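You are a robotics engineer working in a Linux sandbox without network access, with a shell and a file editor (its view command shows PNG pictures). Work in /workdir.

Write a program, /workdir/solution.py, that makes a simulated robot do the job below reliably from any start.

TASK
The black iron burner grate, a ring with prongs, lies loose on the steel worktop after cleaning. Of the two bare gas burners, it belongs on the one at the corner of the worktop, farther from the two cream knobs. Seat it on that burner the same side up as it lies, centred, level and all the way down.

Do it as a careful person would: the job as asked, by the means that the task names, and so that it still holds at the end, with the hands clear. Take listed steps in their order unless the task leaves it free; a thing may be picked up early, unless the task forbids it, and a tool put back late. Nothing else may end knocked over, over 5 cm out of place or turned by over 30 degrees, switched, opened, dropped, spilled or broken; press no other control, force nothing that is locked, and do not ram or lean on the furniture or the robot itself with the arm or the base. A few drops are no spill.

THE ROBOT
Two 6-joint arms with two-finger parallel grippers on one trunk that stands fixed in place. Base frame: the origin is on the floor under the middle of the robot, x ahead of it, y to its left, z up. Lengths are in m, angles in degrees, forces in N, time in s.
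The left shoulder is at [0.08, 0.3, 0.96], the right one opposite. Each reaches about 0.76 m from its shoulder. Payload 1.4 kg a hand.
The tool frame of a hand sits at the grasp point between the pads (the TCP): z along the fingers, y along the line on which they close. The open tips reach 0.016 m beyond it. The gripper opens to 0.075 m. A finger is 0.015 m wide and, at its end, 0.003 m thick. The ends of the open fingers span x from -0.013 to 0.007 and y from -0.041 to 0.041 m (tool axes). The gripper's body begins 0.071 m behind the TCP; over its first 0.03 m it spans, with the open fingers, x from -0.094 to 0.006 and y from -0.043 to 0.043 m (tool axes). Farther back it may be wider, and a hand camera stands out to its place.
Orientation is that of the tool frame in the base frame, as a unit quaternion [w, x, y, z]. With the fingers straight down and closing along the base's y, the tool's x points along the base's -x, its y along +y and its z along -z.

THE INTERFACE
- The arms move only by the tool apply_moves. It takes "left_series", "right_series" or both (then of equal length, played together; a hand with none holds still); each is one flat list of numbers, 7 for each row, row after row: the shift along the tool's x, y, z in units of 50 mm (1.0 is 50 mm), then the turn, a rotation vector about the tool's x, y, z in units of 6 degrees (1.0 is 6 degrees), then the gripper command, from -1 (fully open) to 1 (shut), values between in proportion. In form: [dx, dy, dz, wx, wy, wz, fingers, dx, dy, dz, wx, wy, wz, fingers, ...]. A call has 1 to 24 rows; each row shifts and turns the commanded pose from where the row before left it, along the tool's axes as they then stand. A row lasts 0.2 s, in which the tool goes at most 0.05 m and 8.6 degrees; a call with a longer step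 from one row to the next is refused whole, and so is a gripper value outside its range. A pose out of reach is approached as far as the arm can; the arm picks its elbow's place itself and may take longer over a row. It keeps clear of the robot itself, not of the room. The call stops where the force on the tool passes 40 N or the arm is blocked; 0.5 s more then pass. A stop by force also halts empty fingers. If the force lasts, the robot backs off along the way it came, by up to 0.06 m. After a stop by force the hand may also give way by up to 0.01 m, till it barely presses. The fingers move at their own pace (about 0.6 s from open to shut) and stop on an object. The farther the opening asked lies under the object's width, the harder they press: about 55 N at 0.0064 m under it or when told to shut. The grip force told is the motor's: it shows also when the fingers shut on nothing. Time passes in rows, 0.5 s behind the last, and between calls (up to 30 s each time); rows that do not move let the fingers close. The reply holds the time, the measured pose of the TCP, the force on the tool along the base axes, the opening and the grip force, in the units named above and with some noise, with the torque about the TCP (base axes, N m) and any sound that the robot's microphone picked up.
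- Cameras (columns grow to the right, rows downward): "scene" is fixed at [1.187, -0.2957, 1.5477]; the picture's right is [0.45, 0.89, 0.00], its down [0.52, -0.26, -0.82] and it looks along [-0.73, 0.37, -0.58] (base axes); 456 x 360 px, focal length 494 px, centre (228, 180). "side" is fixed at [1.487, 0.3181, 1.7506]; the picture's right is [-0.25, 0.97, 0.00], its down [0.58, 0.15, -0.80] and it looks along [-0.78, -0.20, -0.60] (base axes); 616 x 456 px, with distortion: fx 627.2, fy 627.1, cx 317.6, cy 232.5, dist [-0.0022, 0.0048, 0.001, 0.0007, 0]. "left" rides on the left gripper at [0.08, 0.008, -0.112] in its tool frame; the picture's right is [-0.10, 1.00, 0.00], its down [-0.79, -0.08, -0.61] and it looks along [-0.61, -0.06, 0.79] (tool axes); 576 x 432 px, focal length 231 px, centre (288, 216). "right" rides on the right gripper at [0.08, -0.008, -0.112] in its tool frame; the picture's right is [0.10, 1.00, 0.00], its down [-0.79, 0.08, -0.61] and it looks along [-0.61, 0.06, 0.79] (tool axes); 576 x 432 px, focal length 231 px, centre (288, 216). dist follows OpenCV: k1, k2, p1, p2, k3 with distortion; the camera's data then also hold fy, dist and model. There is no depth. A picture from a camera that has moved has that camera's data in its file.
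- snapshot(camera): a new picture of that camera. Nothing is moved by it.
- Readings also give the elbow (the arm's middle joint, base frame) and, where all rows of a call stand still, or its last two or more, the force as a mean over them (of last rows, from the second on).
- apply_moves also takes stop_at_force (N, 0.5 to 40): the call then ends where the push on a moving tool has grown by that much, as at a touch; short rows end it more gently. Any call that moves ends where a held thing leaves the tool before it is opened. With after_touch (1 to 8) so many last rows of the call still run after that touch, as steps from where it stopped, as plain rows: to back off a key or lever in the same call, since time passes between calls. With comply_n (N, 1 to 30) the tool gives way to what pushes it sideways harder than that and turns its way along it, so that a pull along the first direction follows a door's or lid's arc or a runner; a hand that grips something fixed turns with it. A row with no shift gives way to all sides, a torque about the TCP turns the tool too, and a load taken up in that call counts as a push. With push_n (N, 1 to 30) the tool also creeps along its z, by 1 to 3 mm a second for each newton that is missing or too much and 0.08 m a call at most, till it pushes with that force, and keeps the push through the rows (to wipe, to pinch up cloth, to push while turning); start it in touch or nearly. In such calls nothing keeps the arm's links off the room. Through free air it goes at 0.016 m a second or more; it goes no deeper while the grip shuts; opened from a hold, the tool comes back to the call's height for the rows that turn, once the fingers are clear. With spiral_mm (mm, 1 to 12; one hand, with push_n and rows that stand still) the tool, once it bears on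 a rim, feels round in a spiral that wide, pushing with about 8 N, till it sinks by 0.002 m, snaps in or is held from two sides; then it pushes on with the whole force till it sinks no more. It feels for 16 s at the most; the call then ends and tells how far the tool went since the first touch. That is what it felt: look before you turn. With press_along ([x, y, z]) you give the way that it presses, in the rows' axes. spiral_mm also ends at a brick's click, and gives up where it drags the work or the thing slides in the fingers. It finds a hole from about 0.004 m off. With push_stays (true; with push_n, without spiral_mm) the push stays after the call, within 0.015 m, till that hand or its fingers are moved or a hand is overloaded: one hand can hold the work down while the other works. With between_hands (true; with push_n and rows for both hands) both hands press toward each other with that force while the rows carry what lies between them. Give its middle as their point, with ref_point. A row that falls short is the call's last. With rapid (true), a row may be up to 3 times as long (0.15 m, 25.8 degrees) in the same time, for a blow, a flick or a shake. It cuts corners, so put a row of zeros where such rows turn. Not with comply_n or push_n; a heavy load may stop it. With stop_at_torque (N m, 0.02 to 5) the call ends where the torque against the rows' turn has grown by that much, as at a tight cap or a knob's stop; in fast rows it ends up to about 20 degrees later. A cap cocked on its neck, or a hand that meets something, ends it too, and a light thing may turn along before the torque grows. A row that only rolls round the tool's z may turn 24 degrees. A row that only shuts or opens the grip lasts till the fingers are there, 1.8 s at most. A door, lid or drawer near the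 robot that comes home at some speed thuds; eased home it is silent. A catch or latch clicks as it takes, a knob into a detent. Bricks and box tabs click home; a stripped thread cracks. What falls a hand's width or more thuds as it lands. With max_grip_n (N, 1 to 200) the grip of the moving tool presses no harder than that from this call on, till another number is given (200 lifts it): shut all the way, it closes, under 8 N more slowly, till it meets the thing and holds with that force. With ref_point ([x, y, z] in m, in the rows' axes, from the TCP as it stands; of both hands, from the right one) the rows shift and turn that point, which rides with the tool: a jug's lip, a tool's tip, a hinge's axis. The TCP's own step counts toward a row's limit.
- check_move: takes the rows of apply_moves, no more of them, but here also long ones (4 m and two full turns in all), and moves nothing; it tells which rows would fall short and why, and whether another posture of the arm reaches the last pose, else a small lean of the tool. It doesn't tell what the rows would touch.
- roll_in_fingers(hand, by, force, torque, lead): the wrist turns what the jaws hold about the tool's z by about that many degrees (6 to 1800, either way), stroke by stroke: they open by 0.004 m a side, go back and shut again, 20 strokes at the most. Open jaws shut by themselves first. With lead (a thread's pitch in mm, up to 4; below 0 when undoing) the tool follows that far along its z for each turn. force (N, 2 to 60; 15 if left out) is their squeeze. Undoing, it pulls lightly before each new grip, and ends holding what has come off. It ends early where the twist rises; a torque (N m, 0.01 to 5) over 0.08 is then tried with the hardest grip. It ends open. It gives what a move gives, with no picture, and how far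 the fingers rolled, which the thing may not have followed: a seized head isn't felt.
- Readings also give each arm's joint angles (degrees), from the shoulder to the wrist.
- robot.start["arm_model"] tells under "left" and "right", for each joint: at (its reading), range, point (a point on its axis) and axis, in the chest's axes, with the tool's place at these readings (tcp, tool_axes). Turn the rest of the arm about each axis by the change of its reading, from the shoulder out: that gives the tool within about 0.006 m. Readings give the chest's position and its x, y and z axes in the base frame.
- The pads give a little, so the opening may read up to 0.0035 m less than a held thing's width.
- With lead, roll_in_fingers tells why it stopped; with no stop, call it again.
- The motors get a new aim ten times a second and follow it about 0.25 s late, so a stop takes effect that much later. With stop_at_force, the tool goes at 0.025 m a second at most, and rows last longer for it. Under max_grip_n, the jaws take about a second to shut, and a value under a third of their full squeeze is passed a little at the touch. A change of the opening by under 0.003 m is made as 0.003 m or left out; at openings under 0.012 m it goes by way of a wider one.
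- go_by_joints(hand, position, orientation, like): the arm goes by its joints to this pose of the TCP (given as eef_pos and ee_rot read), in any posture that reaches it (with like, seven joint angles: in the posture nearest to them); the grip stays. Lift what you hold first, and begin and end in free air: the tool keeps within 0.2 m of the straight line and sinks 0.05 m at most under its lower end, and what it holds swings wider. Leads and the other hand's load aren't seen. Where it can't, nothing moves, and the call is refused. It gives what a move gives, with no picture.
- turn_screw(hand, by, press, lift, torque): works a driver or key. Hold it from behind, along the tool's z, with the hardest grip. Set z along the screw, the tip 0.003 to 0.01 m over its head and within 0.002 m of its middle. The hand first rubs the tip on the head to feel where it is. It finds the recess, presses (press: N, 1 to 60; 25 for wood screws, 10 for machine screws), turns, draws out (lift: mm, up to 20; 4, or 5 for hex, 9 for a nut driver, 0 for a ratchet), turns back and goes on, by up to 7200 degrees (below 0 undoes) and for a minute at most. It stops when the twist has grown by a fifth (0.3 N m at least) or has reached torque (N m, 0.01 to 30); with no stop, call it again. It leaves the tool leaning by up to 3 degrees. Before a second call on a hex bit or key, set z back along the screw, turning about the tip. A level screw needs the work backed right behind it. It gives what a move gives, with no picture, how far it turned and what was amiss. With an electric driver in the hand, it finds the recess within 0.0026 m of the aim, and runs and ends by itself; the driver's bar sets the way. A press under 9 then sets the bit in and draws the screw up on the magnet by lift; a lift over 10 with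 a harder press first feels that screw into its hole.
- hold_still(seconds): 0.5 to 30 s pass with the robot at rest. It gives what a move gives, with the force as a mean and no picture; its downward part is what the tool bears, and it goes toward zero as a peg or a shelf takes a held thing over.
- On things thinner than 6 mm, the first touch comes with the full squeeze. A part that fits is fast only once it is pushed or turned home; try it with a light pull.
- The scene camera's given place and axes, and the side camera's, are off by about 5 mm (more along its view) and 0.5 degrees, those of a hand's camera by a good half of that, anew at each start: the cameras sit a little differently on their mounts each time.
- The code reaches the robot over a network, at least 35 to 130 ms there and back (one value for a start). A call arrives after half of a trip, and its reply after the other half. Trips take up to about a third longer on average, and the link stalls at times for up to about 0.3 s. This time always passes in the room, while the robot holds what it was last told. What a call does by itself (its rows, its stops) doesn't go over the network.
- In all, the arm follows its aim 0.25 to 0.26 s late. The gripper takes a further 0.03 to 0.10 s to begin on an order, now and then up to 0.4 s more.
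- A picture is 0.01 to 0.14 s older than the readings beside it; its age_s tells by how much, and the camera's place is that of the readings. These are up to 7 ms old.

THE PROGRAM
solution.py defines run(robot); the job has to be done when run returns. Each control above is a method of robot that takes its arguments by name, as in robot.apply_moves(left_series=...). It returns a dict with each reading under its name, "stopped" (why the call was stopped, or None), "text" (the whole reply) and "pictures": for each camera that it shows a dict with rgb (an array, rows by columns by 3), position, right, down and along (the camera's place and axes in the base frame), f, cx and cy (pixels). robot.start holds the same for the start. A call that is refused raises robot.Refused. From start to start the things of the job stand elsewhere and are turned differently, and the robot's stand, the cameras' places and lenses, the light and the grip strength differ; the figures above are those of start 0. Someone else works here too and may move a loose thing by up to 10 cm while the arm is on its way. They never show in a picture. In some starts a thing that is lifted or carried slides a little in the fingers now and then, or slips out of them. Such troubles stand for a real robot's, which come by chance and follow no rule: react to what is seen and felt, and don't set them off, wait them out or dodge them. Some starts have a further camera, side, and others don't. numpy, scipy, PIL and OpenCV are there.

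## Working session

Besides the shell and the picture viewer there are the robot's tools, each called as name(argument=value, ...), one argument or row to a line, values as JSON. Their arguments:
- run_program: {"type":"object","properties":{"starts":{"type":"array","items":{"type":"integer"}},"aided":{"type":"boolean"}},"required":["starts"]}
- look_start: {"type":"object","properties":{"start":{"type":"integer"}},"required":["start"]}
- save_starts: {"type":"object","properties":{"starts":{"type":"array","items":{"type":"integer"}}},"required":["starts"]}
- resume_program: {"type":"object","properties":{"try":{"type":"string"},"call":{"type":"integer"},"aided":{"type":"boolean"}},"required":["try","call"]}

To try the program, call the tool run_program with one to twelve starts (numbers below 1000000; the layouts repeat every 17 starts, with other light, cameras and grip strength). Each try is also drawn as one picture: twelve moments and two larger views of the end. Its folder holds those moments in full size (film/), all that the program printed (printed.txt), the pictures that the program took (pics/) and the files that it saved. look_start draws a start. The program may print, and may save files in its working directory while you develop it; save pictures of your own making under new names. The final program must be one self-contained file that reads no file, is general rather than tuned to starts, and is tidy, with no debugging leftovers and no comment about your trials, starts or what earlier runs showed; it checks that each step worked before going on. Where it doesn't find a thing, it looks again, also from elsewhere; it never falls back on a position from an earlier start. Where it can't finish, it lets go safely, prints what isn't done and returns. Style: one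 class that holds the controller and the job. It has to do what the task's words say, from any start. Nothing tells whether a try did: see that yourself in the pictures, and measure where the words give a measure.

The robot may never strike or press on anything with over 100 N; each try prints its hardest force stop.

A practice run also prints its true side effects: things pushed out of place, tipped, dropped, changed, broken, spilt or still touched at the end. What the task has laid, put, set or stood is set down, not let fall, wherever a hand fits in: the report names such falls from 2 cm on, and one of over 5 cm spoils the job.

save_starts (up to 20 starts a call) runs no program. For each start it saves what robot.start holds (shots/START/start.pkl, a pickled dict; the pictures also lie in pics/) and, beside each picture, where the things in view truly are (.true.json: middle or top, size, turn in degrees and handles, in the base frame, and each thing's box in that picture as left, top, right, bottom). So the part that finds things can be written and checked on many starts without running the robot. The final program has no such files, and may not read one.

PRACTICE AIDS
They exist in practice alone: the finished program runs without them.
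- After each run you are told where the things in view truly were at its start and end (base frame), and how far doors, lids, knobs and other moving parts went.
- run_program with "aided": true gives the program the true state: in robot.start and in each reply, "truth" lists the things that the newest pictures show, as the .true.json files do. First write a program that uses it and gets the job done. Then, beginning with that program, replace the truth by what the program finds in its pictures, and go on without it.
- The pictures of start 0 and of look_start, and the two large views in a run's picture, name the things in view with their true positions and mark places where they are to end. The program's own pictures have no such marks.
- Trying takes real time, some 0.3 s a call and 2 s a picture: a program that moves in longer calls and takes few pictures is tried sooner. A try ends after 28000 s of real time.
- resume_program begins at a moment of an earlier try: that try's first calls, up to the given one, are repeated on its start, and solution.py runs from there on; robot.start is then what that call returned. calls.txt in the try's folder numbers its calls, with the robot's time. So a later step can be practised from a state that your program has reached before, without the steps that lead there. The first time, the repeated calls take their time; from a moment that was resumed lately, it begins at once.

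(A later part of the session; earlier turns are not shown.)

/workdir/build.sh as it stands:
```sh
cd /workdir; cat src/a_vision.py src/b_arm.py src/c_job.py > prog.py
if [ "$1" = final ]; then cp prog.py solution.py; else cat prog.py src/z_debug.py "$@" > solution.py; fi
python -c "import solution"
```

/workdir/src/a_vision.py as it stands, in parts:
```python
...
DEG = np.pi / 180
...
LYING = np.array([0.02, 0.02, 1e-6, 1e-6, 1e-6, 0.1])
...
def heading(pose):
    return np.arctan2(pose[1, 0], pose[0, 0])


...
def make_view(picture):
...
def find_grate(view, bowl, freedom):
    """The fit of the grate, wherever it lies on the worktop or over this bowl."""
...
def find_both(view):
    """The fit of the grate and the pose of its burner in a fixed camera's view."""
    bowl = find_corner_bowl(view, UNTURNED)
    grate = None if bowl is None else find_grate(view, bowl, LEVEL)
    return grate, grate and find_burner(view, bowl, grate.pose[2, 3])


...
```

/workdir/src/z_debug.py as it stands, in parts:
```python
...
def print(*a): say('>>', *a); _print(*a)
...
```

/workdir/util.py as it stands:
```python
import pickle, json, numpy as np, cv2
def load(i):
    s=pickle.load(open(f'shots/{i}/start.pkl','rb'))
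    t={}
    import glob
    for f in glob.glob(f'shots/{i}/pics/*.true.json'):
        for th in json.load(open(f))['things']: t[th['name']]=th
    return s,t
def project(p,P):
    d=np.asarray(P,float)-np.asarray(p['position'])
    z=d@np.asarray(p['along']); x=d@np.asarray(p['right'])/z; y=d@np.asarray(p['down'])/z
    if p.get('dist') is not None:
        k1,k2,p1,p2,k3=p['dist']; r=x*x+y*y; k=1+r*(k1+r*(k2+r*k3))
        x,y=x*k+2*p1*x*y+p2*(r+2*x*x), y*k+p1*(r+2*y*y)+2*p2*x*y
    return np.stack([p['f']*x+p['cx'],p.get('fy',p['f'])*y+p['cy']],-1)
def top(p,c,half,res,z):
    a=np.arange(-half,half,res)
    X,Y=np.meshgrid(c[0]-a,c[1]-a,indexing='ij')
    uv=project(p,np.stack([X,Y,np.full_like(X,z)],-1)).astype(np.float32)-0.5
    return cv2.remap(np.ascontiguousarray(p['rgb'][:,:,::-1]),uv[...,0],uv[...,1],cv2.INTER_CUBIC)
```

run_program(
  starts=[61,62,63,64,65,66,67,68,69,70,71,72],
)

```text
start 61: the program ran to its end; ended at 52 s after 33 calls; force stops 0; side effects: none; picture: runs/020_start61/film.png
truly, at the start (base frame, m): burner grate middle [0.576, -0.171, 0.922], turned -77.0 degrees; right burner's grate seat top [0.629, 0.057, 0.91], turned -180.0 degrees; drip bowl middle [0.629, 0.057, 0.893], turned -180.0 degrees
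truly, at the end (base frame, m): burner grate middle [0.628, 0.056, 0.92], turned -88.0 degrees; right burner's grate seat top [0.629, 0.057, 0.91], turned -180.0 degrees
Done: the grate was last seen 2 mm from the corner burner's middle.

start 62: the program ran to its end; ended at 125 s after 85 calls; force stops 0; side effects: none; picture: runs/020_start62/film.png
truly, at the start (base frame, m): burner grate middle [0.608, -0.162, 0.922], turned 117.0 degrees; right burner's grate seat top [0.629, 0.057, 0.91], turned -180.0 degrees; oven temperature dial middle [0.611, 0.17, 0.726], turned to 0.0 degrees (shut 0.0, open 260.0); drip bowl middle [0.629, 0.057, 0.893], turned -180.0 degrees
truly, at the end (base frame, m): burner grate middle [0.629, 0.06, 0.92], turned 92.0 degrees; right burner's grate seat top [0.629, 0.057, 0.91], turned -180.0 degrees
truly, parts that move: oven temperature dial turns from 0 (shut) to 260 (open) degrees: 0 at the start, 0 to 0 on the way, 0 at the end
A step failed: stopped in row 5 (right hand): the held thing left the tool; the commanded pose is now the measured one.
A step failed: stopped in row 7 (right hand): the held thing left the tool; the commanded pose is now the measured one.
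Done: the grate was last seen 2 mm from the corner burner's middle.

start 63: the program ran to its end; ended at 64 s after 42 calls; force stops 0; side effects: none; picture: runs/020_start63/film.png
truly, at the start (base frame, m): burner grate middle [0.572, -0.093, 0.922], turned -148.0 degrees; right burner's grate seat top [0.629, 0.157, 0.91], turned -180.0 degrees; oven temperature dial middle [0.611, 0.27, 0.726], turned to 0.0 degrees (shut 0.0, open 260.0); drip bowl middle [0.629, 0.157, 0.893], turned -180.0 degrees
truly, at the end (base frame, m): burner grate middle [0.63, 0.155, 0.92], turned -95.0 degrees; right burner's grate seat top [0.629, 0.157, 0.91], turned -180.0 degrees
truly, parts that move: oven temperature dial turns from 0 (shut) to 260 (open) degrees: 0 at the start, 0 to 0 on the way, 0 at the end; oven mode dial turns from 0 (shut) to 270 (open) degrees: 0 at the start, 0 to 0 on the way, 0 at the end
Done: the grate was last seen 2 mm from the corner burner's middle.

start 64: the program ran to its end; ended at 98 s after 67 calls; force stops 0; side effects: none; picture: runs/020_start64/film.png
truly, at the start (base frame, m): burner grate middle [0.595, -0.159, 0.922], turned -32.0 degrees; right burner's grate seat top [0.629, 0.057, 0.91], turned -180.0 degrees; drip bowl middle [0.629, 0.057, 0.893], turned -180.0 degrees
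truly, at the end (base frame, m): burner grate middle [0.628, 0.056, 0.92], turned 2.0 degrees; right burner's grate seat top [0.629, 0.057, 0.91], turned -180.0 degrees
A step failed: stopped in row 7 (right hand): the held thing left the tool; the commanded pose is now the measured one.
Done: the grate was last seen 2 mm from the corner burner's middle.

start 65: the program ran to its end; ended at 138 s after 92 calls; force stops 0; side effects: none; picture: runs/020_start65/film.png
truly, at the start (base frame, m): burner grate middle [0.675, -0.17, 0.922], turned -151.0 degrees; right burner's grate seat top [0.679, 0.157, 0.91], turned -180.0 degrees; oven temperature dial middle [0.661, 0.27, 0.726], turned to 0.0 degrees (shut 0.0, open 260.0); drip bowl middle [0.679, 0.157, 0.893], turned -180.0 degrees
truly, at the end (base frame, m): burner grate middle [0.681, 0.16, 0.92], turned -88.0 degrees; right burner's grate seat top [0.679, 0.157, 0.91], turned -180.0 degrees
truly, parts that move: oven temperature dial turns from 0 (shut) to 260 (open) degrees: 0 at the start, 0 to 0 on the way, 0 at the end; oven mode dial turns from 0 (shut) to 270 (open) degrees: 0 at the start, 0 to 0 on the way, 0 at the end
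A step failed: the grate isn't where it was seen.
Done: the grate was last seen 2 mm from the corner burner's middle.

start 66: the program ran to its end; ended at 95 s after 62 calls; force stops 0; side effects: none; picture: runs/020_start66/film.png
truly, at the start (base frame, m): burner grate middle [0.686, -0.162, 0.922], turned -117.0 degrees; right burner's grate seat top [0.679, 0.157, 0.91], turned -180.0 degrees; oven temperature dial middle [0.661, 0.27, 0.726], turned to 0.0 degrees (shut 0.0, open 260.0); drip bowl middle [0.679, 0.157, 0.893], turned -180.0 degrees
truly, at the end (base frame, m): burner grate middle [0.679, 0.157, 0.92], turned -89.0 degrees; right burner's grate seat top [0.679, 0.157, 0.91], turned -180.0 degrees
truly, parts that move: oven temperature dial turns from 0 (shut) to 260 (open) degrees: 0 at the start, 0 to 0 on the way, 0 at the end; oven mode dial turns from 0 (shut) to 270 (open) degrees: 0 at the start, 0 to 0 on the way, 0 at the end
Done: the grate was last seen 1 mm from the corner burner's middle.

start 67: the program ran to its end; ended at 90 s after 60 calls; force stops 0; side effects: none; picture: runs/020_start67/film.png
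truly, at the start (base frame, m): burner grate middle [0.598, -0.068, 0.922], turned 47.0 degrees; right burner's grate seat top [0.629, 0.157, 0.91], turned -180.0 degrees; oven temperature dial middle [0.611, 0.27, 0.726], turned to 0.0 degrees (shut 0.0, open 260.0); drip bowl middle [0.629, 0.157, 0.893], turned -180.0 degrees
truly, at the end (base frame, m): burner grate middle [0.628, 0.156, 0.92], turned 80.0 degrees; right burner's grate seat top [0.629, 0.157, 0.91], turned -180.0 degrees
truly, parts that move: oven temperature dial turns from 0 (shut) to 260 (open) degrees: 0 at the start, 0 to 0 on the way, 0 at the end; oven mode dial turns from 0 (shut) to 270 (open) degrees: 0 at the start, 0 to 0 on the way, 0 at the end
Done: the grate was last seen 2 mm from the corner burner's middle.

start 68: the program ran to its end; ended at 125 s after 77 calls; force stops 0; side effects: none; picture: runs/020_start68/film.png
truly, at the start (base frame, m): burner grate middle [0.615, -0.113, 0.922], turned -146.0 degrees; right burner's grate seat top [0.629, 0.207, 0.91], turned -180.0 degrees; drip bowl middle [0.629, 0.207, 0.893], turned -180.0 degrees; oven temperature dial middle [0.611, 0.32, 0.726], turned to 0.0 degrees (shut 0.0, open 260.0)
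truly, at the end (base frame, m): burner grate middle [0.629, 0.207, 0.92], turned -99.0 degrees; right burner's grate seat top [0.629, 0.207, 0.91], turned -180.0 degrees
truly, parts that move: oven temperature dial turns from 0 (shut) to 260 (open) degrees: 0 at the start, 0 to 0 on the way, 0 at the end
A step failed: the grate isn't where it was seen.
Done: the grate was last seen 1 mm from the corner burner's middle.

start 69: the program ran to its end; ended at 184 s after 119 calls; force stops 0; side effects: none; picture: runs/020_start69/film.png
truly, at the start (base frame, m): burner grate middle [0.595, -0.207, 0.922], turned 61.0 degrees; right burner's grate seat top [0.629, 0.107, 0.91], turned -180.0 degrees; oven temperature dial middle [0.611, 0.22, 0.726], turned to 0.0 degrees (shut 0.0, open 260.0); drip bowl middle [0.629, 0.107, 0.893], turned -180.0 degrees
truly, at the end (base frame, m): burner grate middle [0.627, 0.108, 0.92], turned 90.0 degrees; right burner's grate seat top [0.629, 0.107, 0.91], turned -180.0 degrees
truly, parts that move: oven temperature dial turns from 0 (shut) to 260 (open) degrees: 0 at the start, 0 to 0 on the way, 0 at the end; oven mode dial turns from 0 (shut) to 270 (open) degrees: 0 at the start, 0 to 0 on the way, 0 at the end
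A step failed: the grate isn't where it was seen.
A step failed: stopped in row 8 (right hand): the held thing left the tool; the commanded pose is now the measured one.
A step failed: stopped in row 7 (left hand): the held thing left the tool; the commanded pose is now the measured one.
Done: the grate was last seen 2 mm from the corner burner's middle.

start 70: the program ran to its end; ended at 132 s after 83 calls; force stops 0; side effects: none; picture: runs/020_start70/film.png
truly, at the start (base frame, m): burner grate middle [0.6, -0.106, 0.922], turned 3.0 degrees; right burner's grate seat top [0.629, 0.107, 0.91], turned -180.0 degrees; oven temperature dial middle [0.611, 0.22, 0.726], turned to 0.0 degrees (shut 0.0, open 260.0); drip bowl middle [0.629, 0.107, 0.893], turned -180.0 degrees
truly, at the end (base frame, m): burner grate middle [0.629, 0.108, 0.92], turned -10.0 degrees; right burner's grate seat top [0.629, 0.107, 0.91], turned -180.0 degrees
truly, parts that move: oven temperature dial turns from 0 (shut) to 260 (open) degrees: 0 at the start, 0 to 0 on the way, 0 at the end; oven mode dial turns from 0 (shut) to 270 (open) degrees: 0 at the start, 0 to 0 on the way, 0 at the end
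A step failed: stopped in row 7 (left hand): the held thing left the tool; the commanded pose is now the measured one.
Done: the grate was last seen 0 mm from the corner burner's middle.

start 71: the program ran to its end; ended at 123 s after 73 calls; force stops 0; side effects: none; picture: runs/020_start71/film.png
truly, at the start (base frame, m): burner grate middle [0.572, -0.08, 0.922], turned -176.0 degrees; right burner's grate seat top [0.629, 0.157, 0.91], turned -180.0 degrees; oven temperature dial middle [0.611, 0.27, 0.726], turned to 0.0 degrees (shut 0.0, open 260.0); drip bowl middle [0.629, 0.157, 0.893], turned -180.0 degrees
truly, at the end (base frame, m): burner grate middle [0.63, 0.158, 0.92], turned -179.0 degrees; right burner's grate seat top [0.629, 0.157, 0.91], turned -180.0 degrees
truly, parts that move: oven temperature dial turns from 0 (shut) to 260 (open) degrees: 0 at the start, 0 to 0 on the way, 0 at the end; oven mode dial turns from 0 (shut) to 270 (open) degrees: 0 at the start, 0 to 0 on the way, 0 at the end
A step failed: the grate isn't where it was seen.
Done: the grate was last seen 1 mm from the corner burner's middle.

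start 72: the program ran to its end; ended at 91 s after 57 calls; force stops 0; side effects: none; picture: runs/020_start72/film.png
truly, at the start (base frame, m): burner grate middle [0.558, -0.156, 0.922], turned 96.0 degrees; right burner's grate seat top [0.629, 0.107, 0.91], turned -180.0 degrees; oven temperature dial middle [0.611, 0.22, 0.726], turned to 0.0 degrees (shut 0.0, open 260.0); drip bowl middle [0.629, 0.107, 0.893], turned -180.0 degrees
truly, at the end (base frame, m): burner grate middle [0.627, 0.11, 0.92], turned 91.0 degrees; right burner's grate seat top [0.629, 0.107, 0.91], turned -180.0 degrees
truly, parts that move: oven temperature dial turns from 0 (shut) to 260 (open) degrees: 0 at the start, 0 to 0 on the way, 0 at the end; oven mode dial turns from 0 (shut) to 270 (open) degrees: 0 at the start, 0 to 0 on the way, 0 at the end
Done: the grate was last seen 3 mm from the corner burner's middle.
```

run_program(
  starts=[73,90,107,124,141,158,82,99,116,83,100,117],
)

```text
start 73: the program ran to its end; ended at 110 s after 71 calls; force stops 0; side effects: none; picture: runs/021_start73/film.png
truly, at the start (base frame, m): burner grate middle [0.678, -0.224, 0.922], turned -165.0 degrees; right burner's grate seat top [0.679, 0.107, 0.91], turned -180.0 degrees; oven temperature dial middle [0.661, 0.22, 0.726], turned to 0.0 degrees (shut 0.0, open 260.0); drip bowl middle [0.679, 0.107, 0.893], turned -180.0 degrees
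truly, at the end (base frame, m): burner grate middle [0.679, 0.106, 0.92], turned -83.0 degrees; right burner's grate seat top [0.679, 0.107, 0.91], turned -180.0 degrees
truly, parts that move: oven temperature dial turns from 0 (shut) to 260 (open) degrees: 0 at the start, 0 to 0 on the way, 0 at the end; oven mode dial turns from 0 (shut) to 270 (open) degrees: 0 at the start, 0 to 0 on the way, 0 at the end
Done: the grate was last seen 1 mm from the corner burner's middle.

start 90: the program ran to its end; ended at 113 s after 78 calls; force stops 0; side effects: none; picture: runs/021_start90/film.png
truly, at the start (base frame, m): burner grate middle [0.678, -0.224, 0.922], turned -165.0 degrees; right burner's grate seat top [0.679, 0.107, 0.91], turned -180.0 degrees; oven temperature dial middle [0.661, 0.22, 0.726], turned to 0.0 degrees (shut 0.0, open 260.0); drip bowl middle [0.679, 0.107, 0.893], turned -180.0 degrees
truly, at the end (base frame, m): burner grate middle [0.68, 0.108, 0.92], turned -89.0 degrees; right burner's grate seat top [0.679, 0.107, 0.91], turned -180.0 degrees
truly, parts that move: oven temperature dial turns from 0 (shut) to 260 (open) degrees: 0 at the start, 0 to 0 on the way, 0 at the end; oven mode dial turns from 0 (shut) to 270 (open) degrees: 0 at the start, 0 to 0 on the way, 0 at the end
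Done: the grate was last seen 2 mm from the corner burner's middle.

start 107: the program ran to its end; ended at 139 s after 96 calls; force stops 0; side effects: none; picture: runs/021_start107/film.png
truly, at the start (base frame, m): burner grate middle [0.678, -0.224, 0.922], turned -165.0 degrees; right burner's grate seat top [0.679, 0.107, 0.91], turned -180.0 degrees; oven temperature dial middle [0.661, 0.22, 0.726], turned to 0.0 degrees (shut 0.0, open 260.0); drip bowl middle [0.679, 0.107, 0.893], turned -180.0 degrees
truly, at the end (base frame, m): burner grate middle [0.679, 0.111, 0.92], turned -84.0 degrees; right burner's grate seat top [0.679, 0.107, 0.91], turned -180.0 degrees
truly, parts that move: oven temperature dial turns from 0 (shut) to 260 (open) degrees: 0 at the start, 0 to 0 on the way, 0 at the end
A step failed: stopped in row 7 (right hand): the held thing left the tool; the commanded pose is now the measured one.
Done: the grate was last seen 2 mm from the corner burner's middle.

start 124: the program ran to its end; ended at 217 s after 151 calls; force stops 0; side effects: none; picture: runs/021_start124/film.png
truly, at the start (base frame, m): burner grate middle [0.678, -0.224, 0.922], turned -165.0 degrees; right burner's grate seat top [0.679, 0.107, 0.91], turned -180.0 degrees; oven temperature dial middle [0.661, 0.22, 0.726], turned to 0.0 degrees (shut 0.0, open 260.0); drip bowl middle [0.679, 0.107, 0.893], turned -180.0 degrees
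truly, at the end (base frame, m): burner grate middle [0.68, 0.107, 0.92], turned -90.0 degrees; right burner's grate seat top [0.679, 0.107, 0.91], turned -180.0 degrees
truly, parts that move: oven temperature dial turns from 0 (shut) to 260 (open) degrees: 0 at the start, 0 to 0 on the way, 0 at the end; oven mode dial turns from 0 (shut) to 270 (open) degrees: 0 at the start, 0 to 0 on the way, 0 at the end
A step failed: stopped in row 7 (right hand): the arm was blocked; the commanded pose is now the measured one.
A step failed: stopped in row 1 (right hand): the held thing left the tool; the commanded pose is now the measured one.
A step failed: stopped in row 24 (right hand): the held thing left the tool; the commanded pose is now the measured one.
Done: the grate was last seen 1 mm from the corner burner's middle.

start 141: the program ran to its end; ended at 195 s after 136 calls; force stops 0; side effects: none; picture: runs/021_start141/film.png
truly, at the start (base frame, m): burner grate middle [0.678, -0.224, 0.922], turned -165.0 degrees; right burner's grate seat top [0.679, 0.107, 0.91], turned -180.0 degrees; oven temperature dial middle [0.661, 0.22, 0.726], turned to 0.0 degrees (shut 0.0, open 260.0); drip bowl middle [0.679, 0.107, 0.893], turned -180.0 degrees
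truly, at the end (base frame, m): burner grate middle [0.68, 0.11, 0.92], turned -83.0 degrees; right burner's grate seat top [0.679, 0.107, 0.91], turned -180.0 degrees
truly, parts that move: oven temperature dial turns from 0 (shut) to 260 (open) degrees: 0 at the start, 0 to 0 on the way, 0 at the end; oven mode dial turns from 0 (shut) to 270 (open) degrees: 0 at the start, 0 to 0 on the way, 0 at the end
Done: the grate was last seen 1 mm from the corner burner's middle.

start 158: the program ran to its end; ended at 155 s after 97 calls; force stops 0; side effects: none; picture: runs/021_start158/film.png
truly, at the start (base frame, m): burner grate middle [0.678, -0.224, 0.922], turned -165.0 degrees; right burner's grate seat top [0.679, 0.107, 0.91], turned -180.0 degrees; oven temperature dial middle [0.661, 0.22, 0.726], turned to 0.0 degrees (shut 0.0, open 260.0); drip bowl middle [0.679, 0.107, 0.893], turned -180.0 degrees
truly, at the end (base frame, m): burner grate middle [0.679, 0.108, 0.92], turned -88.0 degrees; right burner's grate seat top [0.679, 0.107, 0.91], turned -180.0 degrees
truly, parts that move: oven temperature dial turns from 0 (shut) to 260 (open) degrees: 0 at the start, 0 to 0 on the way, 0 at the end; oven mode dial turns from 0 (shut) to 270 (open) degrees: 0 at the start, 0 to 0 on the way, 0 at the end
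Done: the grate was last seen 2 mm from the corner burner's middle.

start 82: the program ran to its end; ended at 104 s after 63 calls; force stops 0; side effects: none; picture: runs/021_start82/film.png
truly, at the start (base frame, m): burner grate middle [0.675, -0.17, 0.922], turned -151.0 degrees; right burner's grate seat top [0.679, 0.157, 0.91], turned -180.0 degrees; oven temperature dial middle [0.661, 0.27, 0.726], turned to 0.0 degrees (shut 0.0, open 260.0); drip bowl middle [0.679, 0.157, 0.893], turned -180.0 degrees
truly, at the end (base frame, m): burner grate middle [0.679, 0.158, 0.92], turned -89.0 degrees; right burner's grate seat top [0.679, 0.157, 0.91], turned -180.0 degrees
truly, parts that move: oven temperature dial turns from 0 (shut) to 260 (open) degrees: 0 at the start, 0 to 0 on the way, 0 at the end; oven mode dial turns from 0 (shut) to 270 (open) degrees: 0 at the start, 0 to 0 on the way, 0 at the end
Done: the grate was last seen 0 mm from the corner burner's middle.

start 99: the program ran to its end; ended at 87 s after 51 calls; force stops 0; side effects: none; picture: runs/021_start99/film.png
truly, at the start (base frame, m): burner grate middle [0.675, -0.17, 0.922], turned -151.0 degrees; right burner's grate seat top [0.679, 0.157, 0.91], turned -180.0 degrees; drip bowl middle [0.679, 0.157, 0.893], turned -180.0 degrees
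truly, at the end (base frame, m): burner grate middle [0.676, 0.158, 0.92], turned -89.0 degrees; right burner's grate seat top [0.679, 0.157, 0.91], turned -180.0 degrees
Done: the grate was last seen 2 mm from the corner burner's middle.

start 116: the program ran to its end; ended at 102 s after 73 calls; force stops 0; side effects: none; picture: runs/021_start116/film.png
truly, at the start (base frame, m): burner grate middle [0.675, -0.17, 0.922], turned -151.0 degrees; right burner's grate seat top [0.679, 0.157, 0.91], turned -180.0 degrees; oven temperature dial middle [0.661, 0.27, 0.726], turned to 0.0 degrees (shut 0.0, open 260.0); drip bowl middle [0.679, 0.157, 0.893], turned -180.0 degrees
truly, at the end (base frame, m): burner grate middle [0.677, 0.157, 0.92], turned -100.0 degrees; right burner's grate seat top [0.679, 0.157, 0.91], turned -180.0 degrees
truly, parts that move: oven temperature dial turns from 0 (shut) to 260 (open) degrees: 0 at the start, 0 to 0 on the way, 0 at the end
Done: the grate was last seen 2 mm from the corner burner's middle.

start 83: the program ran to its end; ended at 96 s after 63 calls; force stops 0; side effects: none; picture: runs/021_start83/film.png
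truly, at the start (base frame, m): burner grate middle [0.686, -0.162, 0.922], turned -117.0 degrees; right burner's grate seat top [0.679, 0.157, 0.91], turned -180.0 degrees; oven temperature dial middle [0.661, 0.27, 0.726], turned to 0.0 degrees (shut 0.0, open 260.0); drip bowl middle [0.679, 0.157, 0.893], turned -180.0 degrees
truly, at the end (base frame, m): burner grate middle [0.679, 0.156, 0.92], turned -89.0 degrees; right burner's grate seat top [0.679, 0.157, 0.91], turned -180.0 degrees
truly, parts that move: oven temperature dial turns from 0 (shut) to 260 (open) degrees: 0 at the start, 0 to 0 on the way, 0 at the end; oven mode dial turns from 0 (shut) to 270 (open) degrees: 0 at the start, 0 to 0 on the way, 0 at the end
Done: the grate was last seen 1 mm from the corner burner's middle.

start 100: the program ran to its end; ended at 138 s after 88 calls; force stops 0; side effects: none; picture: runs/021_start100/film.png
truly, at the start (base frame, m): burner grate middle [0.686, -0.162, 0.922], turned -117.0 degrees; right burner's grate seat top [0.679, 0.157, 0.91], turned -180.0 degrees; oven temperature dial middle [0.661, 0.27, 0.726], turned to 0.0 degrees (shut 0.0, open 260.0); drip bowl middle [0.679, 0.157, 0.893], turned -180.0 degrees
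truly, at the end (base frame, m): burner grate middle [0.68, 0.156, 0.92], turned -84.0 degrees; right burner's grate seat top [0.679, 0.157, 0.91], turned -180.0 degrees
truly, parts that move: oven temperature dial turns from 0 (shut) to 260 (open) degrees: 0 at the start, 0 to 0 on the way, 0 at the end; oven mode dial turns from 0 (shut) to 270 (open) degrees: 0 at the start, 0 to 0 on the way, 0 at the end
A step failed: the grate isn't where it was seen.
Done: the grate was last seen 1 mm from the corner burner's middle.

start 117: the program ran to its end; ended at 152 s after 96 calls; force stops 0; side effects: none; picture: runs/021_start117/film.png
truly, at the start (base frame, m): burner grate middle [0.686, -0.162, 0.922], turned -117.0 degrees; right burner's grate seat top [0.679, 0.157, 0.91], turned -180.0 degrees; oven temperature dial middle [0.661, 0.27, 0.726], turned to 0.0 degrees (shut 0.0, open 260.0); drip bowl middle [0.679, 0.157, 0.893], turned -180.0 degrees
truly, at the end (base frame, m): burner grate middle [0.68, 0.157, 0.92], turned -84.0 degrees; right burner's grate seat top [0.679, 0.157, 0.91], turned -180.0 degrees
truly, parts that move: oven temperature dial turns from 0 (shut) to 260 (open) degrees: 0 at the start, 0 to 0 on the way, 0 at the end; oven mode dial turns from 0 (shut) to 270 (open) degrees: 0 at the start, 0 to 0 on the way, 0 at the end
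A step failed: the grate isn't where it was seen.
A step failed: stopped in row 7 (left hand): the held thing left the tool; the commanded pose is now the measured one.
Done: the grate was last seen 1 mm from the corner burner's middle.
```

```bash
cd /workdir && cat > t_seq.py <<'E'
from dev import *
import glob,json,sys
def pic(f):
    c=json.load(open(f[:-4]+'.json')); c['rgb']=cv2.imread(f)[...,::-1]; return c
for run in sys.argv[1:]:
    print('---',run); B=None
    for f in sorted(glob.glob(f'runs/{run}/pics/*.png'))[4:]:
        n=f.split('/')[-1][:-4]
        if 'scene' in n:
            v=make_view(pic(f))
            if B is None: g,B=find_both(v); print('burner',B[:3,3].round(3))
            else: g=find_grate(v,B,LYING)
            print('\n',n,g and (((g.pose-B)[:2,3]*1000).round(),round((heading(g.pose)/DEG+45)%90-45)),end=' ')
        elif 'side' not in n: print(n,end=' ')
    print()
E
python t_seq.py 021_start124 021_start141 021_start158; awk '{printf "%s:%s%s ",$1,$2,substr($4,1,1)}' runs/021_start124/calls.txt | cut -c1-900
```

```text
--- 021_start124
burner [0.679 0.099 0.921]

 004_scene (array([  -0., -331.]), 14) 009_right 012_right 015_right 
 026_scene (array([   3., -328.]), 14) 031_right 034_right 037_right 
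 049_scene (array([ -39., -143.]), -11) 054_right 056_right 061_right 068_right 071_right 
 087_scene (array([ -46., -148.]), 1) 092_left 095_left 098_left 
 112_scene None 
 117_scene None 
 126_scene (array([-1.,  4.]), 0) 131_left 134_left 137_left 140_left 148_left 
 159_scene None 
 164_scene None 
 173_scene (array([0., 2.]), 0) 
--- 021_start141
burner [0.67  0.107 0.931]

 004_scene (array([   0., -332.]), 15) 009_right 012_right 015_right 
 034_scene (array([ -43., -140.]), -8) 039_left 042_left 047_left 054_left 
 067_scene None 
 073_scene None 
 083_scene (array([2., 6.]), 6) 088_left 091_left 095_left 098_left 
 109_scene None 
 118_scene (array([0., 6.]), 6) 123_left 126_left 128_left 
 137_scene None 
 142_scene None 
 148_scene None 
 157_scene (array([0., 4.]), 7) 
--- 021_start158
burner [0.669 0.103 0.926]

 004_scene (array([  -3., -331.]), 14) 009_right 011_right 018_right 020_right 
 041_scene (array([ -48., -153.]), -9) 046_left 050_left 055_left 
 064_scene (array([-2.,  4.]), 1) 
 070_scene (array([-0.,  5.]), 1) 
 080_scene (array([-0.,  5.]), 1) 085_left 088_left 091_left 
 099_scene (array([0., 4.]), 1) 
 106_scene None 
 115_scene (array([-1.,  2.]), 2) 
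1:1.6a 2:5.3a 3:5.4s 4:7.4s 5:14.6a 6:15.8a 7:15.8s 8:17.6a 9:18.4a 10:18.4s 11:20.0a 12:20.1s 13:21.7a 14:24.1a 15:24.8a 16:26.3a 17:27.9a 18:28.6a 19:34.0a 20:35.4a 21:35.4s 22:36.6s 23:43.3a 24:44.4a 25:44.5s 26:46.4a 27:47.1a 28:47.2s 29:49.0a 30:49.0s 31:50.8a 32:52.7a 33:53.5a 34:59.9a 35:61.6a 36:63.2a 37:63.9a 38:69.3a 39:71.4a 40:71.5s 41:72.7s 42:79.3a 43:80.7a 44:80.7s 45:82.6a 46:82.7s 47:84.5a 48:85.2a 49:86.0a 50:86.0s 51:87.0a 52:87.7a 53:88.5a 54:89.2a 55:90.0a 56:90.0s 57:91.0a 58:91.8a 59:91.8s 60:93.8a 61:95.7a 62:97.3a 63:98.8a 64:99.6a 65:101.6a 66:102.3a 67:103.7a 68:105.2a 69:106.0a 70:111.3a 71:112.7a 72:112.7s 73:114.0s 74:120.6a 75:122.7a 76:122.8s 77:124.8a 78:125.6a 79:125.6s 80:127.4a 81:127.4s 82:129.0a 83:131.0a 84:131.7a 85:132.5a 86:133.2a 87:134.0a 88:136.5a 89:137.3a 90:138.8a 91:139.6a 92:140.3a 93:142.3a 94:142.3s 95:143.5s 96:146.7a 97:147.6a 98:149.
```

View /workdir/runs/021_start124/film.png

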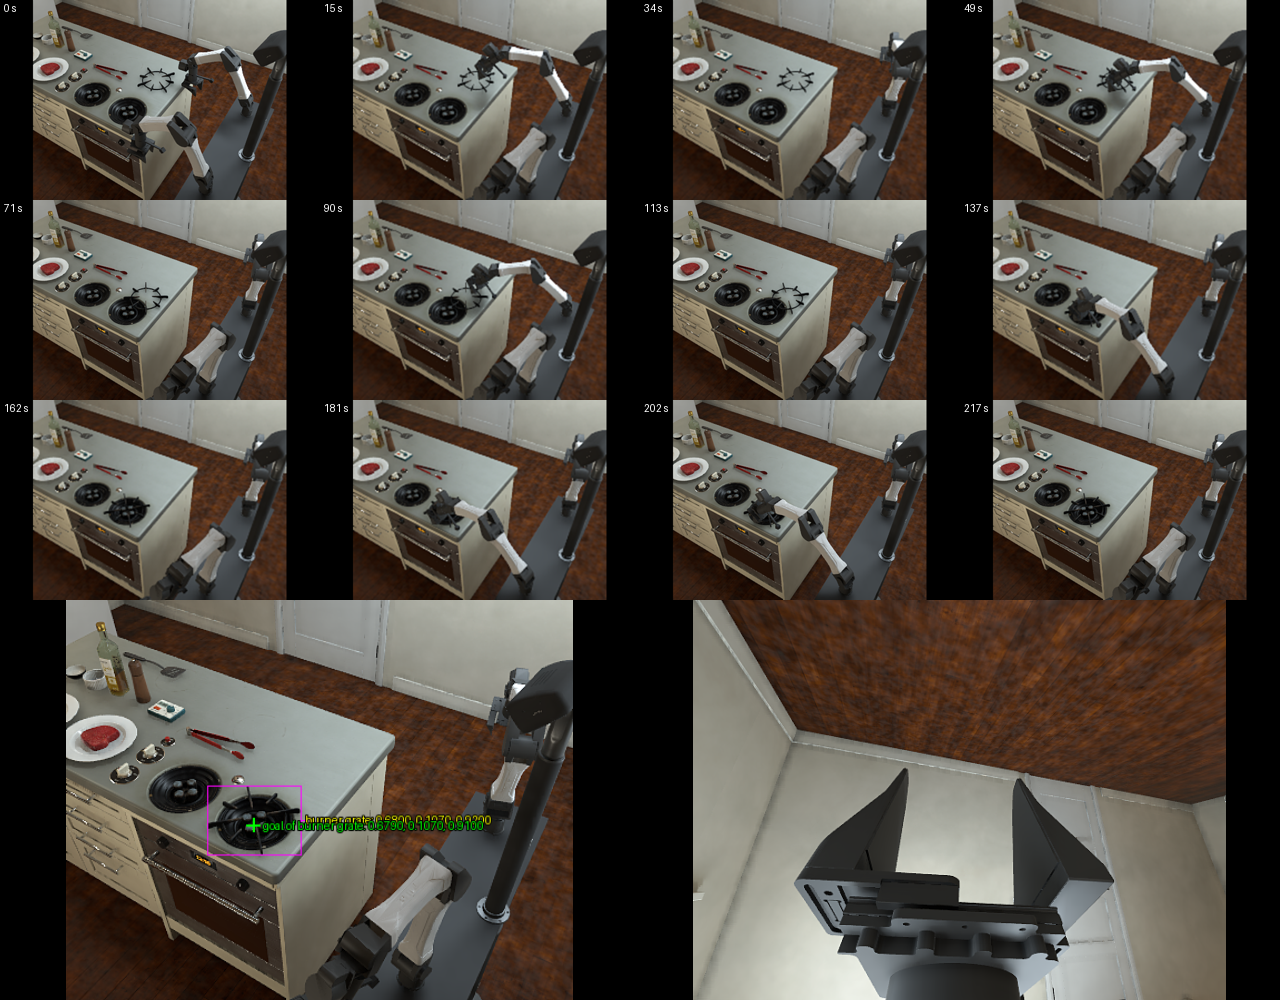

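```bash
cd /workdir && cat > solution.py <<'E'
def run(robot):
    s = robot.start
    print({k: v for k, v in s.items() if k.startswith('right_') or k in ('time', 'stopped')})
    print(s['text'][:200], '...', s['text'][-200:])
    for c in ('side', 'scene', 'right'):
        r = robot.snapshot(camera=c)
        if c == 'side': print([{k: t[k] for k in ('centre', 'yaw', 'tilt', 'foot_top_z')} for t in r.get('truth') or [] if t['name'] == 'burner grate'])
E
```

```text
(no output)
```

resume_program(
  try="021_start124",
  call=13,
  aided=true,
)

```text
start 124: the program ran to its end; ended at 22 s after 3 calls; force stops 0; side effects: right grate is still touched; picture: runs/022_start124/film.png
truly, at the start (base frame, m): burner grate middle [0.678, -0.224, 0.922], turned -165.0 degrees; right burner's grate seat top [0.679, 0.107, 0.91], turned -180.0 degrees; oven temperature dial middle [0.661, 0.22, 0.726], turned to 0.0 degrees (shut 0.0, open 260.0); drip bowl middle [0.679, 0.107, 0.893], turned -180.0 degrees
truly, at the end (base frame, m): burner grate middle [0.678, -0.223, 0.922], turned -165.0 degrees; right burner's grate seat top [0.679, 0.107, 0.91], turned -180.0 degrees; drip bowl middle [0.679, 0.107, 0.893], turned -180.0 degrees; tongs middle [1.015, -0.14, 0.925], turned -176.0 degrees; drip bowl middle [0.963, 0.107, 0.893], turned -180.0 degrees; oven temperature dial middle [0.661, 0.22, 0.726], turned to 0.0 degrees (shut 0.0, open 260.0)
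truly, parts that move: oven temperature dial turns from 0 (shut) to 260 (open) degrees: 0 at the start, 0 to 0 on the way, 0 at the end
{'stopped': None, 'time': 21.7, 'right_eef_pos': [0.651, -0.1287, 0.9477], 'right_ee_rot': [0.436, -0.136, 0.888, 0.054], 'right_contact_force': [-1.5, -0.9, 1.5], 'right_mean force': [-3.41, -1.74, 0.71], 'right_ft_torque': [0.02, 0.12, 0.02], 'right_grip_width': 0.0573, 'right_grasp_force': 50.0, 'right_joint angles': [16.4, 43.4, 0.0, 65.4, 19.1, 90.4, -1.3], 'right_elbow': [0.2527, -0.243, 1.1522]}
time: 21.7
left_eef_pos: [0.1374, 0.5891, 1.0205]
left_ee_rot: [0.236, -0.581, 0.757, 0.183]
left_contact_force: [0.9, 1.9, 1.4]
left_mean force: [1.17, 1.91, 1.52]
left_ft_torque: [-0.06, 0.02, 0.04] ... _elbow: [0.2527, -0.243, 1.1522]
right joints allow a turn about the tool's z of: [120.0, -110.0]
chest position: [0.0, -0.0001, 0.9599]
chest axes: [[1.0, 0.0, 0.0], [0.0, 1.0, 0.0], [0.0, 0.0, 1.0]]
[{'centre': [0.678, -0.223, 0.922], 'yaw': -165.0, 'tilt': 0, 'foot_top_z': [0.91, 0.933]}]
```

resume_program(
  try="021_start124",
  call=14,
  aided=true,
)

```text
start 124: the program ran to its end; ended at 24 s after 3 calls; force stops 0; side effects: none; picture: runs/023_start124/film.png
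truly, at the start (base frame, m): burner grate middle [0.678, -0.224, 0.922], turned -165.0 degrees; right burner's grate seat top [0.679, 0.107, 0.91], turned -180.0 degrees; oven temperature dial middle [0.661, 0.22, 0.726], turned to 0.0 degrees (shut 0.0, open 260.0); drip bowl middle [0.679, 0.107, 0.893], turned -180.0 degrees
truly, at the end (base frame, m): burner grate middle [0.678, -0.223, 0.922], turned -166.0 degrees; right burner's grate seat top [0.679, 0.107, 0.91], turned -180.0 degrees; drip bowl middle [0.679, 0.107, 0.893], turned -180.0 degrees; tongs middle [1.015, -0.14, 0.925], turned -176.0 degrees; drip bowl middle [0.963, 0.107, 0.893], turned -180.0 degrees; oven temperature dial middle [0.661, 0.22, 0.726], turned to 0.0 degrees (shut 0.0, open 260.0)
truly, parts that move: oven temperature dial turns from 0 (shut) to 260 (open) degrees: 0 at the start, 0 to 0 on the way, 0 at the end
{'stopped': 'stopped in row 7 (right hand): the held thing left the tool; the commanded pose is now the measured one', 'time': 24.0, 'right_eef_pos': [0.6747, -0.1293, 1.015], 'right_ee_rot': [0.511, -0.147, 0.846, 0.038], 'right_contact_force': [-0.5, -0.3, 0.0], 'right_ft_torque': [-0.01, 0.06, 0.02], 'right_grip_width': 0.0, 'right_grasp_force': 34.7, 'right_joint angles': [16.3, 41.6, 0.0, 59.9, 16.8, 92.0, -4.5], 'right_elbow': [0.2469, -0.2451, 1.1569]}
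time: 24.0
left_eef_pos: [0.1375, 0.589, 1.0203]
left_ee_rot: [0.235, -0.581, 0.758, 0.183]
left_contact_force: [-0.1, 0.1, 0.0]
left_ft_torque: [-0.01, 0.01, 0.0]
left_grip_width: 0.0749
left_grasp_f ... position: [0.0, -0.0001, 0.9599]
chest axes: [[1.0, 0.0, 0.0], [0.0, 1.0, 0.0], [0.0, 0.0, 1.0]]
stopped in row 7 (right hand): the held thing left the tool; the commanded pose is now the measured one
[{'centre': [0.678, -0.223, 0.922], 'yaw': -166.0, 'tilt': 0, 'foot_top_z': [0.91, 0.933]}]
```

```bash
cd /workdir && bash build.sh final && md5sum solution.py && ls -d runs/02[2-9]*; ls runs/02[2-9]*/pics
```

```text
28eeb11565491e8d3f91704438baa972  solution.py
runs/022_start124
runs/023_start124
runs/022_start124/pics:
018_side.json
018_side.png
019_scene.json
019_scene.png
020_right.json
020_right.png

runs/023_start124/pics:
020_side.json
020_side.png
021_scene.json
021_scene.png
022_right.json
022_right.png
```

run_program(
  starts=[7411,28934,90210,141421,271828,314159,404040,577215,662607,707106,811803,999331],
)

```text
start 7411: the program ran to its end; ended at 65 s after 39 calls; force stops 0; side effects: none; picture: runs/024_start7411/film.png
truly, at the start (base frame, m): burner grate middle [0.598, -0.068, 0.922], turned 47.0 degrees; right burner's grate seat top [0.629, 0.157, 0.91], turned -180.0 degrees; drip bowl middle [0.629, 0.157, 0.893], turned -180.0 degrees
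truly, at the end (base frame, m): burner grate middle [0.627, 0.158, 0.92], turned 70.0 degrees; right burner's grate seat top [0.629, 0.157, 0.91], turned -180.0 degrees
truly, parts that move: oven temperature dial turns from 0 (shut) to 260 (open) degrees: 0 at the start, 0 to 0 on the way, 0 at the end
Done: the grate was last seen 2 mm from the corner burner's middle.

start 28934: the program ran to its end; ended at 100 s after 63 calls; force stops 0; side effects: none; picture: runs/024_start28934/film.png
truly, at the start (base frame, m): burner grate middle [0.615, -0.113, 0.922], turned -146.0 degrees; right burner's grate seat top [0.629, 0.207, 0.91], turned -180.0 degrees; drip bowl middle [0.629, 0.207, 0.893], turned -180.0 degrees; oven temperature dial middle [0.611, 0.32, 0.726], turned to 0.0 degrees (shut 0.0, open 260.0)
truly, at the end (base frame, m): burner grate middle [0.629, 0.21, 0.92], turned -99.0 degrees; right burner's grate seat top [0.629, 0.207, 0.91], turned -180.0 degrees
truly, parts that move: oven temperature dial turns from 0 (shut) to 260 (open) degrees: 0 at the start, 0 to 0 on the way, 0 at the end; oven mode dial turns from 0 (shut) to 270 (open) degrees: 0 at the start, 0 to 0 on the way, 0 at the end
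Done: the grate was last seen 2 mm from the corner burner's middle.

start 90210: the program ran to its end; ended at 79 s after 57 calls; force stops 0; side effects: none; picture: runs/024_start90210/film.png
truly, at the start (base frame, m): burner grate middle [0.562, -0.128, 0.922], turned -11.0 degrees; right burner's grate seat top [0.629, 0.107, 0.91], turned -180.0 degrees; oven temperature dial middle [0.611, 0.22, 0.726], turned to 0.0 degrees (shut 0.0, open 260.0); drip bowl middle [0.629, 0.107, 0.893], turned -180.0 degrees
truly, at the end (base frame, m): burner grate middle [0.63, 0.108, 0.92], turned -11.0 degrees; right burner's grate seat top [0.629, 0.107, 0.91], turned -180.0 degrees
truly, parts that move: oven temperature dial turns from 0 (shut) to 260 (open) degrees: 0 at the start, 0 to 0 on the way, 0 at the end
Done: the grate was last seen 1 mm from the corner burner's middle.

start 141421: the program ran to its end; ended at 123 s after 81 calls; force stops 0; side effects: none; picture: runs/024_start141421/film.png
truly, at the start (base frame, m): burner grate middle [0.686, -0.162, 0.922], turned -117.0 degrees; right burner's grate seat top [0.679, 0.157, 0.91], turned -180.0 degrees; oven temperature dial middle [0.661, 0.27, 0.726], turned to 0.0 degrees (shut 0.0, open 260.0); drip bowl middle [0.679, 0.157, 0.893], turned -180.0 degrees
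truly, at the end (base frame, m): burner grate middle [0.679, 0.157, 0.92], turned -88.0 degrees; right burner's grate seat top [0.679, 0.157, 0.91], turned -180.0 degrees
truly, parts that move: oven temperature dial turns from 0 (shut) to 260 (open) degrees: 0 at the start, 0 to 0 on the way, 0 at the end; oven mode dial turns from 0 (shut) to 270 (open) degrees: 0 at the start, 0 to 0 on the way, 0 at the end
A step failed: the grate isn't where it was seen.
Done: the grate was last seen 0 mm from the corner burner's middle.

start 271828: the program ran to its end; ended at 100 s after 68 calls; force stops 0; side effects: none; picture: runs/024_start271828/film.png
truly, at the start (base frame, m): burner grate middle [0.686, -0.162, 0.922], turned -117.0 degrees; right burner's grate seat top [0.679, 0.157, 0.91], turned -180.0 degrees; oven temperature dial middle [0.661, 0.27, 0.726], turned to 0.0 degrees (shut 0.0, open 260.0); drip bowl middle [0.679, 0.157, 0.893], turned -180.0 degrees
truly, at the end (base frame, m): burner grate middle [0.679, 0.158, 0.92], turned -88.0 degrees; right burner's grate seat top [0.679, 0.157, 0.91], turned -180.0 degrees
truly, parts that move: oven temperature dial turns from 0 (shut) to 260 (open) degrees: 0 at the start, 0 to 0 on the way, 0 at the end; oven mode dial turns from 0 (shut) to 270 (open) degrees: 0 at the start, 0 to 0 on the way, 0 at the end
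Done: the grate was last seen 1 mm from the corner burner's middle.

start 314159: the program ran to its end; ended at 70 s after 43 calls; force stops 0; side effects: none; picture: runs/024_start314159/film.png
truly, at the start (base frame, m): burner grate middle [0.598, -0.068, 0.922], turned 47.0 degrees; right burner's grate seat top [0.629, 0.157, 0.91], turned -180.0 degrees; oven temperature dial middle [0.611, 0.27, 0.726], turned to 0.0 degrees (shut 0.0, open 260.0); drip bowl middle [0.629, 0.157, 0.893], turned -180.0 degrees
truly, at the end (base frame, m): burner grate middle [0.629, 0.157, 0.92], turned 69.0 degrees; right burner's grate seat top [0.629, 0.157, 0.91], turned -180.0 degrees
truly, parts that move: oven temperature dial turns from 0 (shut) to 260 (open) degrees: 0 at the start, 0 to 0 on the way, 0 at the end
Done: the grate was last seen 1 mm from the corner burner's middle.

start 404040: the program ran to its end; ended at 89 s after 54 calls; force stops 0; side effects: none; picture: runs/024_start404040/film.png
truly, at the start (base frame, m): burner grate middle [0.595, -0.207, 0.922], turned 61.0 degrees; right burner's grate seat top [0.629, 0.107, 0.91], turned -180.0 degrees; oven temperature dial middle [0.611, 0.22, 0.726], turned to 0.0 degrees (shut 0.0, open 260.0); drip bowl middle [0.629, 0.107, 0.893], turned -180.0 degrees
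truly, at the end (base frame, m): burner grate middle [0.628, 0.107, 0.92], turned 90.0 degrees; right burner's grate seat top [0.629, 0.107, 0.91], turned -180.0 degrees
truly, parts that move: oven temperature dial turns from 0 (shut) to 260 (open) degrees: 0 at the start, 0 to 0 on the way, 0 at the end
Done: the grate was last seen 0 mm from the corner burner's middle.

start 577215: the program ran to its end; ended at 96 s after 59 calls; force stops 0; side effects: none; picture: runs/024_start577215/film.png
truly, at the start (base frame, m): burner grate middle [0.675, -0.17, 0.922], turned -151.0 degrees; right burner's grate seat top [0.679, 0.157, 0.91], turned -180.0 degrees; oven temperature dial middle [0.661, 0.27, 0.726], turned to 0.0 degrees (shut 0.0, open 260.0); drip bowl middle [0.679, 0.157, 0.893], turned -180.0 degrees
truly, at the end (base frame, m): burner grate middle [0.678, 0.159, 0.92], turned -89.0 degrees; right burner's grate seat top [0.679, 0.157, 0.91], turned -180.0 degrees
truly, parts that move: oven temperature dial turns from 0 (shut) to 260 (open) degrees: 0 at the start, 0 to 0 on the way, 0 at the end
Done: the grate was last seen 2 mm from the corner burner's middle.

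start 662607: the program ran to its end; ended at 103 s after 70 calls; force stops 0; side effects: none; picture: runs/024_start662607/film.png
truly, at the start (base frame, m): burner grate middle [0.686, -0.162, 0.922], turned -117.0 degrees; right burner's grate seat top [0.679, 0.157, 0.91], turned -180.0 degrees; oven temperature dial middle [0.661, 0.27, 0.726], turned to 0.0 degrees (shut 0.0, open 260.0); drip bowl middle [0.679, 0.157, 0.893], turned -180.0 degrees
truly, at the end (base frame, m): burner grate middle [0.68, 0.158, 0.92], turned -88.0 degrees; right burner's grate seat top [0.679, 0.157, 0.91], turned -180.0 degrees
truly, parts that move: oven temperature dial turns from 0 (shut) to 260 (open) degrees: 0 at the start, 0 to 0 on the way, 0 at the end; oven mode dial turns from 0 (shut) to 270 (open) degrees: 0 at the start, 0 to 0 on the way, 0 at the end
Done: the grate was last seen 2 mm from the corner burner's middle.

start 707106: the program ran to its end; ended at 98 s after 60 calls; force stops 0; side effects: none; picture: runs/024_start707106/film.png
truly, at the start (base frame, m): burner grate middle [0.562, -0.128, 0.922], turned -11.0 degrees; right burner's grate seat top [0.629, 0.107, 0.91], turned -180.0 degrees; oven temperature dial middle [0.611, 0.22, 0.726], turned to 0.0 degrees (shut 0.0, open 260.0); drip bowl middle [0.629, 0.107, 0.893], turned -180.0 degrees
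truly, at the end (base frame, m): burner grate middle [0.628, 0.108, 0.92], turned -12.0 degrees; right burner's grate seat top [0.629, 0.107, 0.91], turned -180.0 degrees
truly, parts that move: oven temperature dial turns from 0 (shut) to 260 (open) degrees: 0 at the start, 0 to 0 on the way, 0 at the end
A step failed: stopped in row 7 (left hand): the held thing left the tool; the commanded pose is now the measured one.
Done: the grate was last seen 1 mm from the corner burner's middle.

start 811803: the program ran to its end; ended at 60 s after 41 calls; force stops 0; side effects: none; picture: runs/024_start811803/film.png
truly, at the start (base frame, m): burner grate middle [0.6, -0.106, 0.922], turned 3.0 degrees; right burner's grate seat top [0.629, 0.107, 0.91], turned -180.0 degrees; oven temperature dial middle [0.611, 0.22, 0.726], turned to 0.0 degrees (shut 0.0, open 260.0); drip bowl middle [0.629, 0.107, 0.893], turned -180.0 degrees
truly, at the end (base frame, m): burner grate middle [0.628, 0.109, 0.92], turned 3.0 degrees; right burner's grate seat top [0.629, 0.107, 0.91], turned -180.0 degrees
truly, parts that move: oven temperature dial turns from 0 (shut) to 260 (open) degrees: 0 at the start, 0 to 0 on the way, 0 at the end
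Done: the grate was last seen 1 mm from the corner burner's middle.

start 999331: the program ran to its end; ended at 115 s after 74 calls; force stops 0; side effects: none; picture: runs/024_start999331/film.png
truly, at the start (base frame, m): burner grate middle [0.572, -0.08, 0.922], turned -176.0 degrees; right burner's grate seat top [0.629, 0.157, 0.91], turned -180.0 degrees; oven temperature dial middle [0.611, 0.27, 0.726], turned to 0.0 degrees (shut 0.0, open 260.0); drip bowl middle [0.629, 0.157, 0.893], turned -180.0 degrees
truly, at the end (base frame, m): burner grate middle [0.631, 0.157, 0.92], turned -170.0 degrees; right burner's grate seat top [0.629, 0.157, 0.91], turned -180.0 degrees
truly, parts that move: oven temperature dial turns from 0 (shut) to 260 (open) degrees: 0 at the start, 0 to 0 on the way, 0 at the end; oven mode dial turns from 0 (shut) to 270 (open) degrees: 0 at the start, 0 to 0 on the way, 0 at the end
A step failed: the grate isn't where it was seen.
Done: the grate was last seen 1 mm from the corner burner's middle.
```

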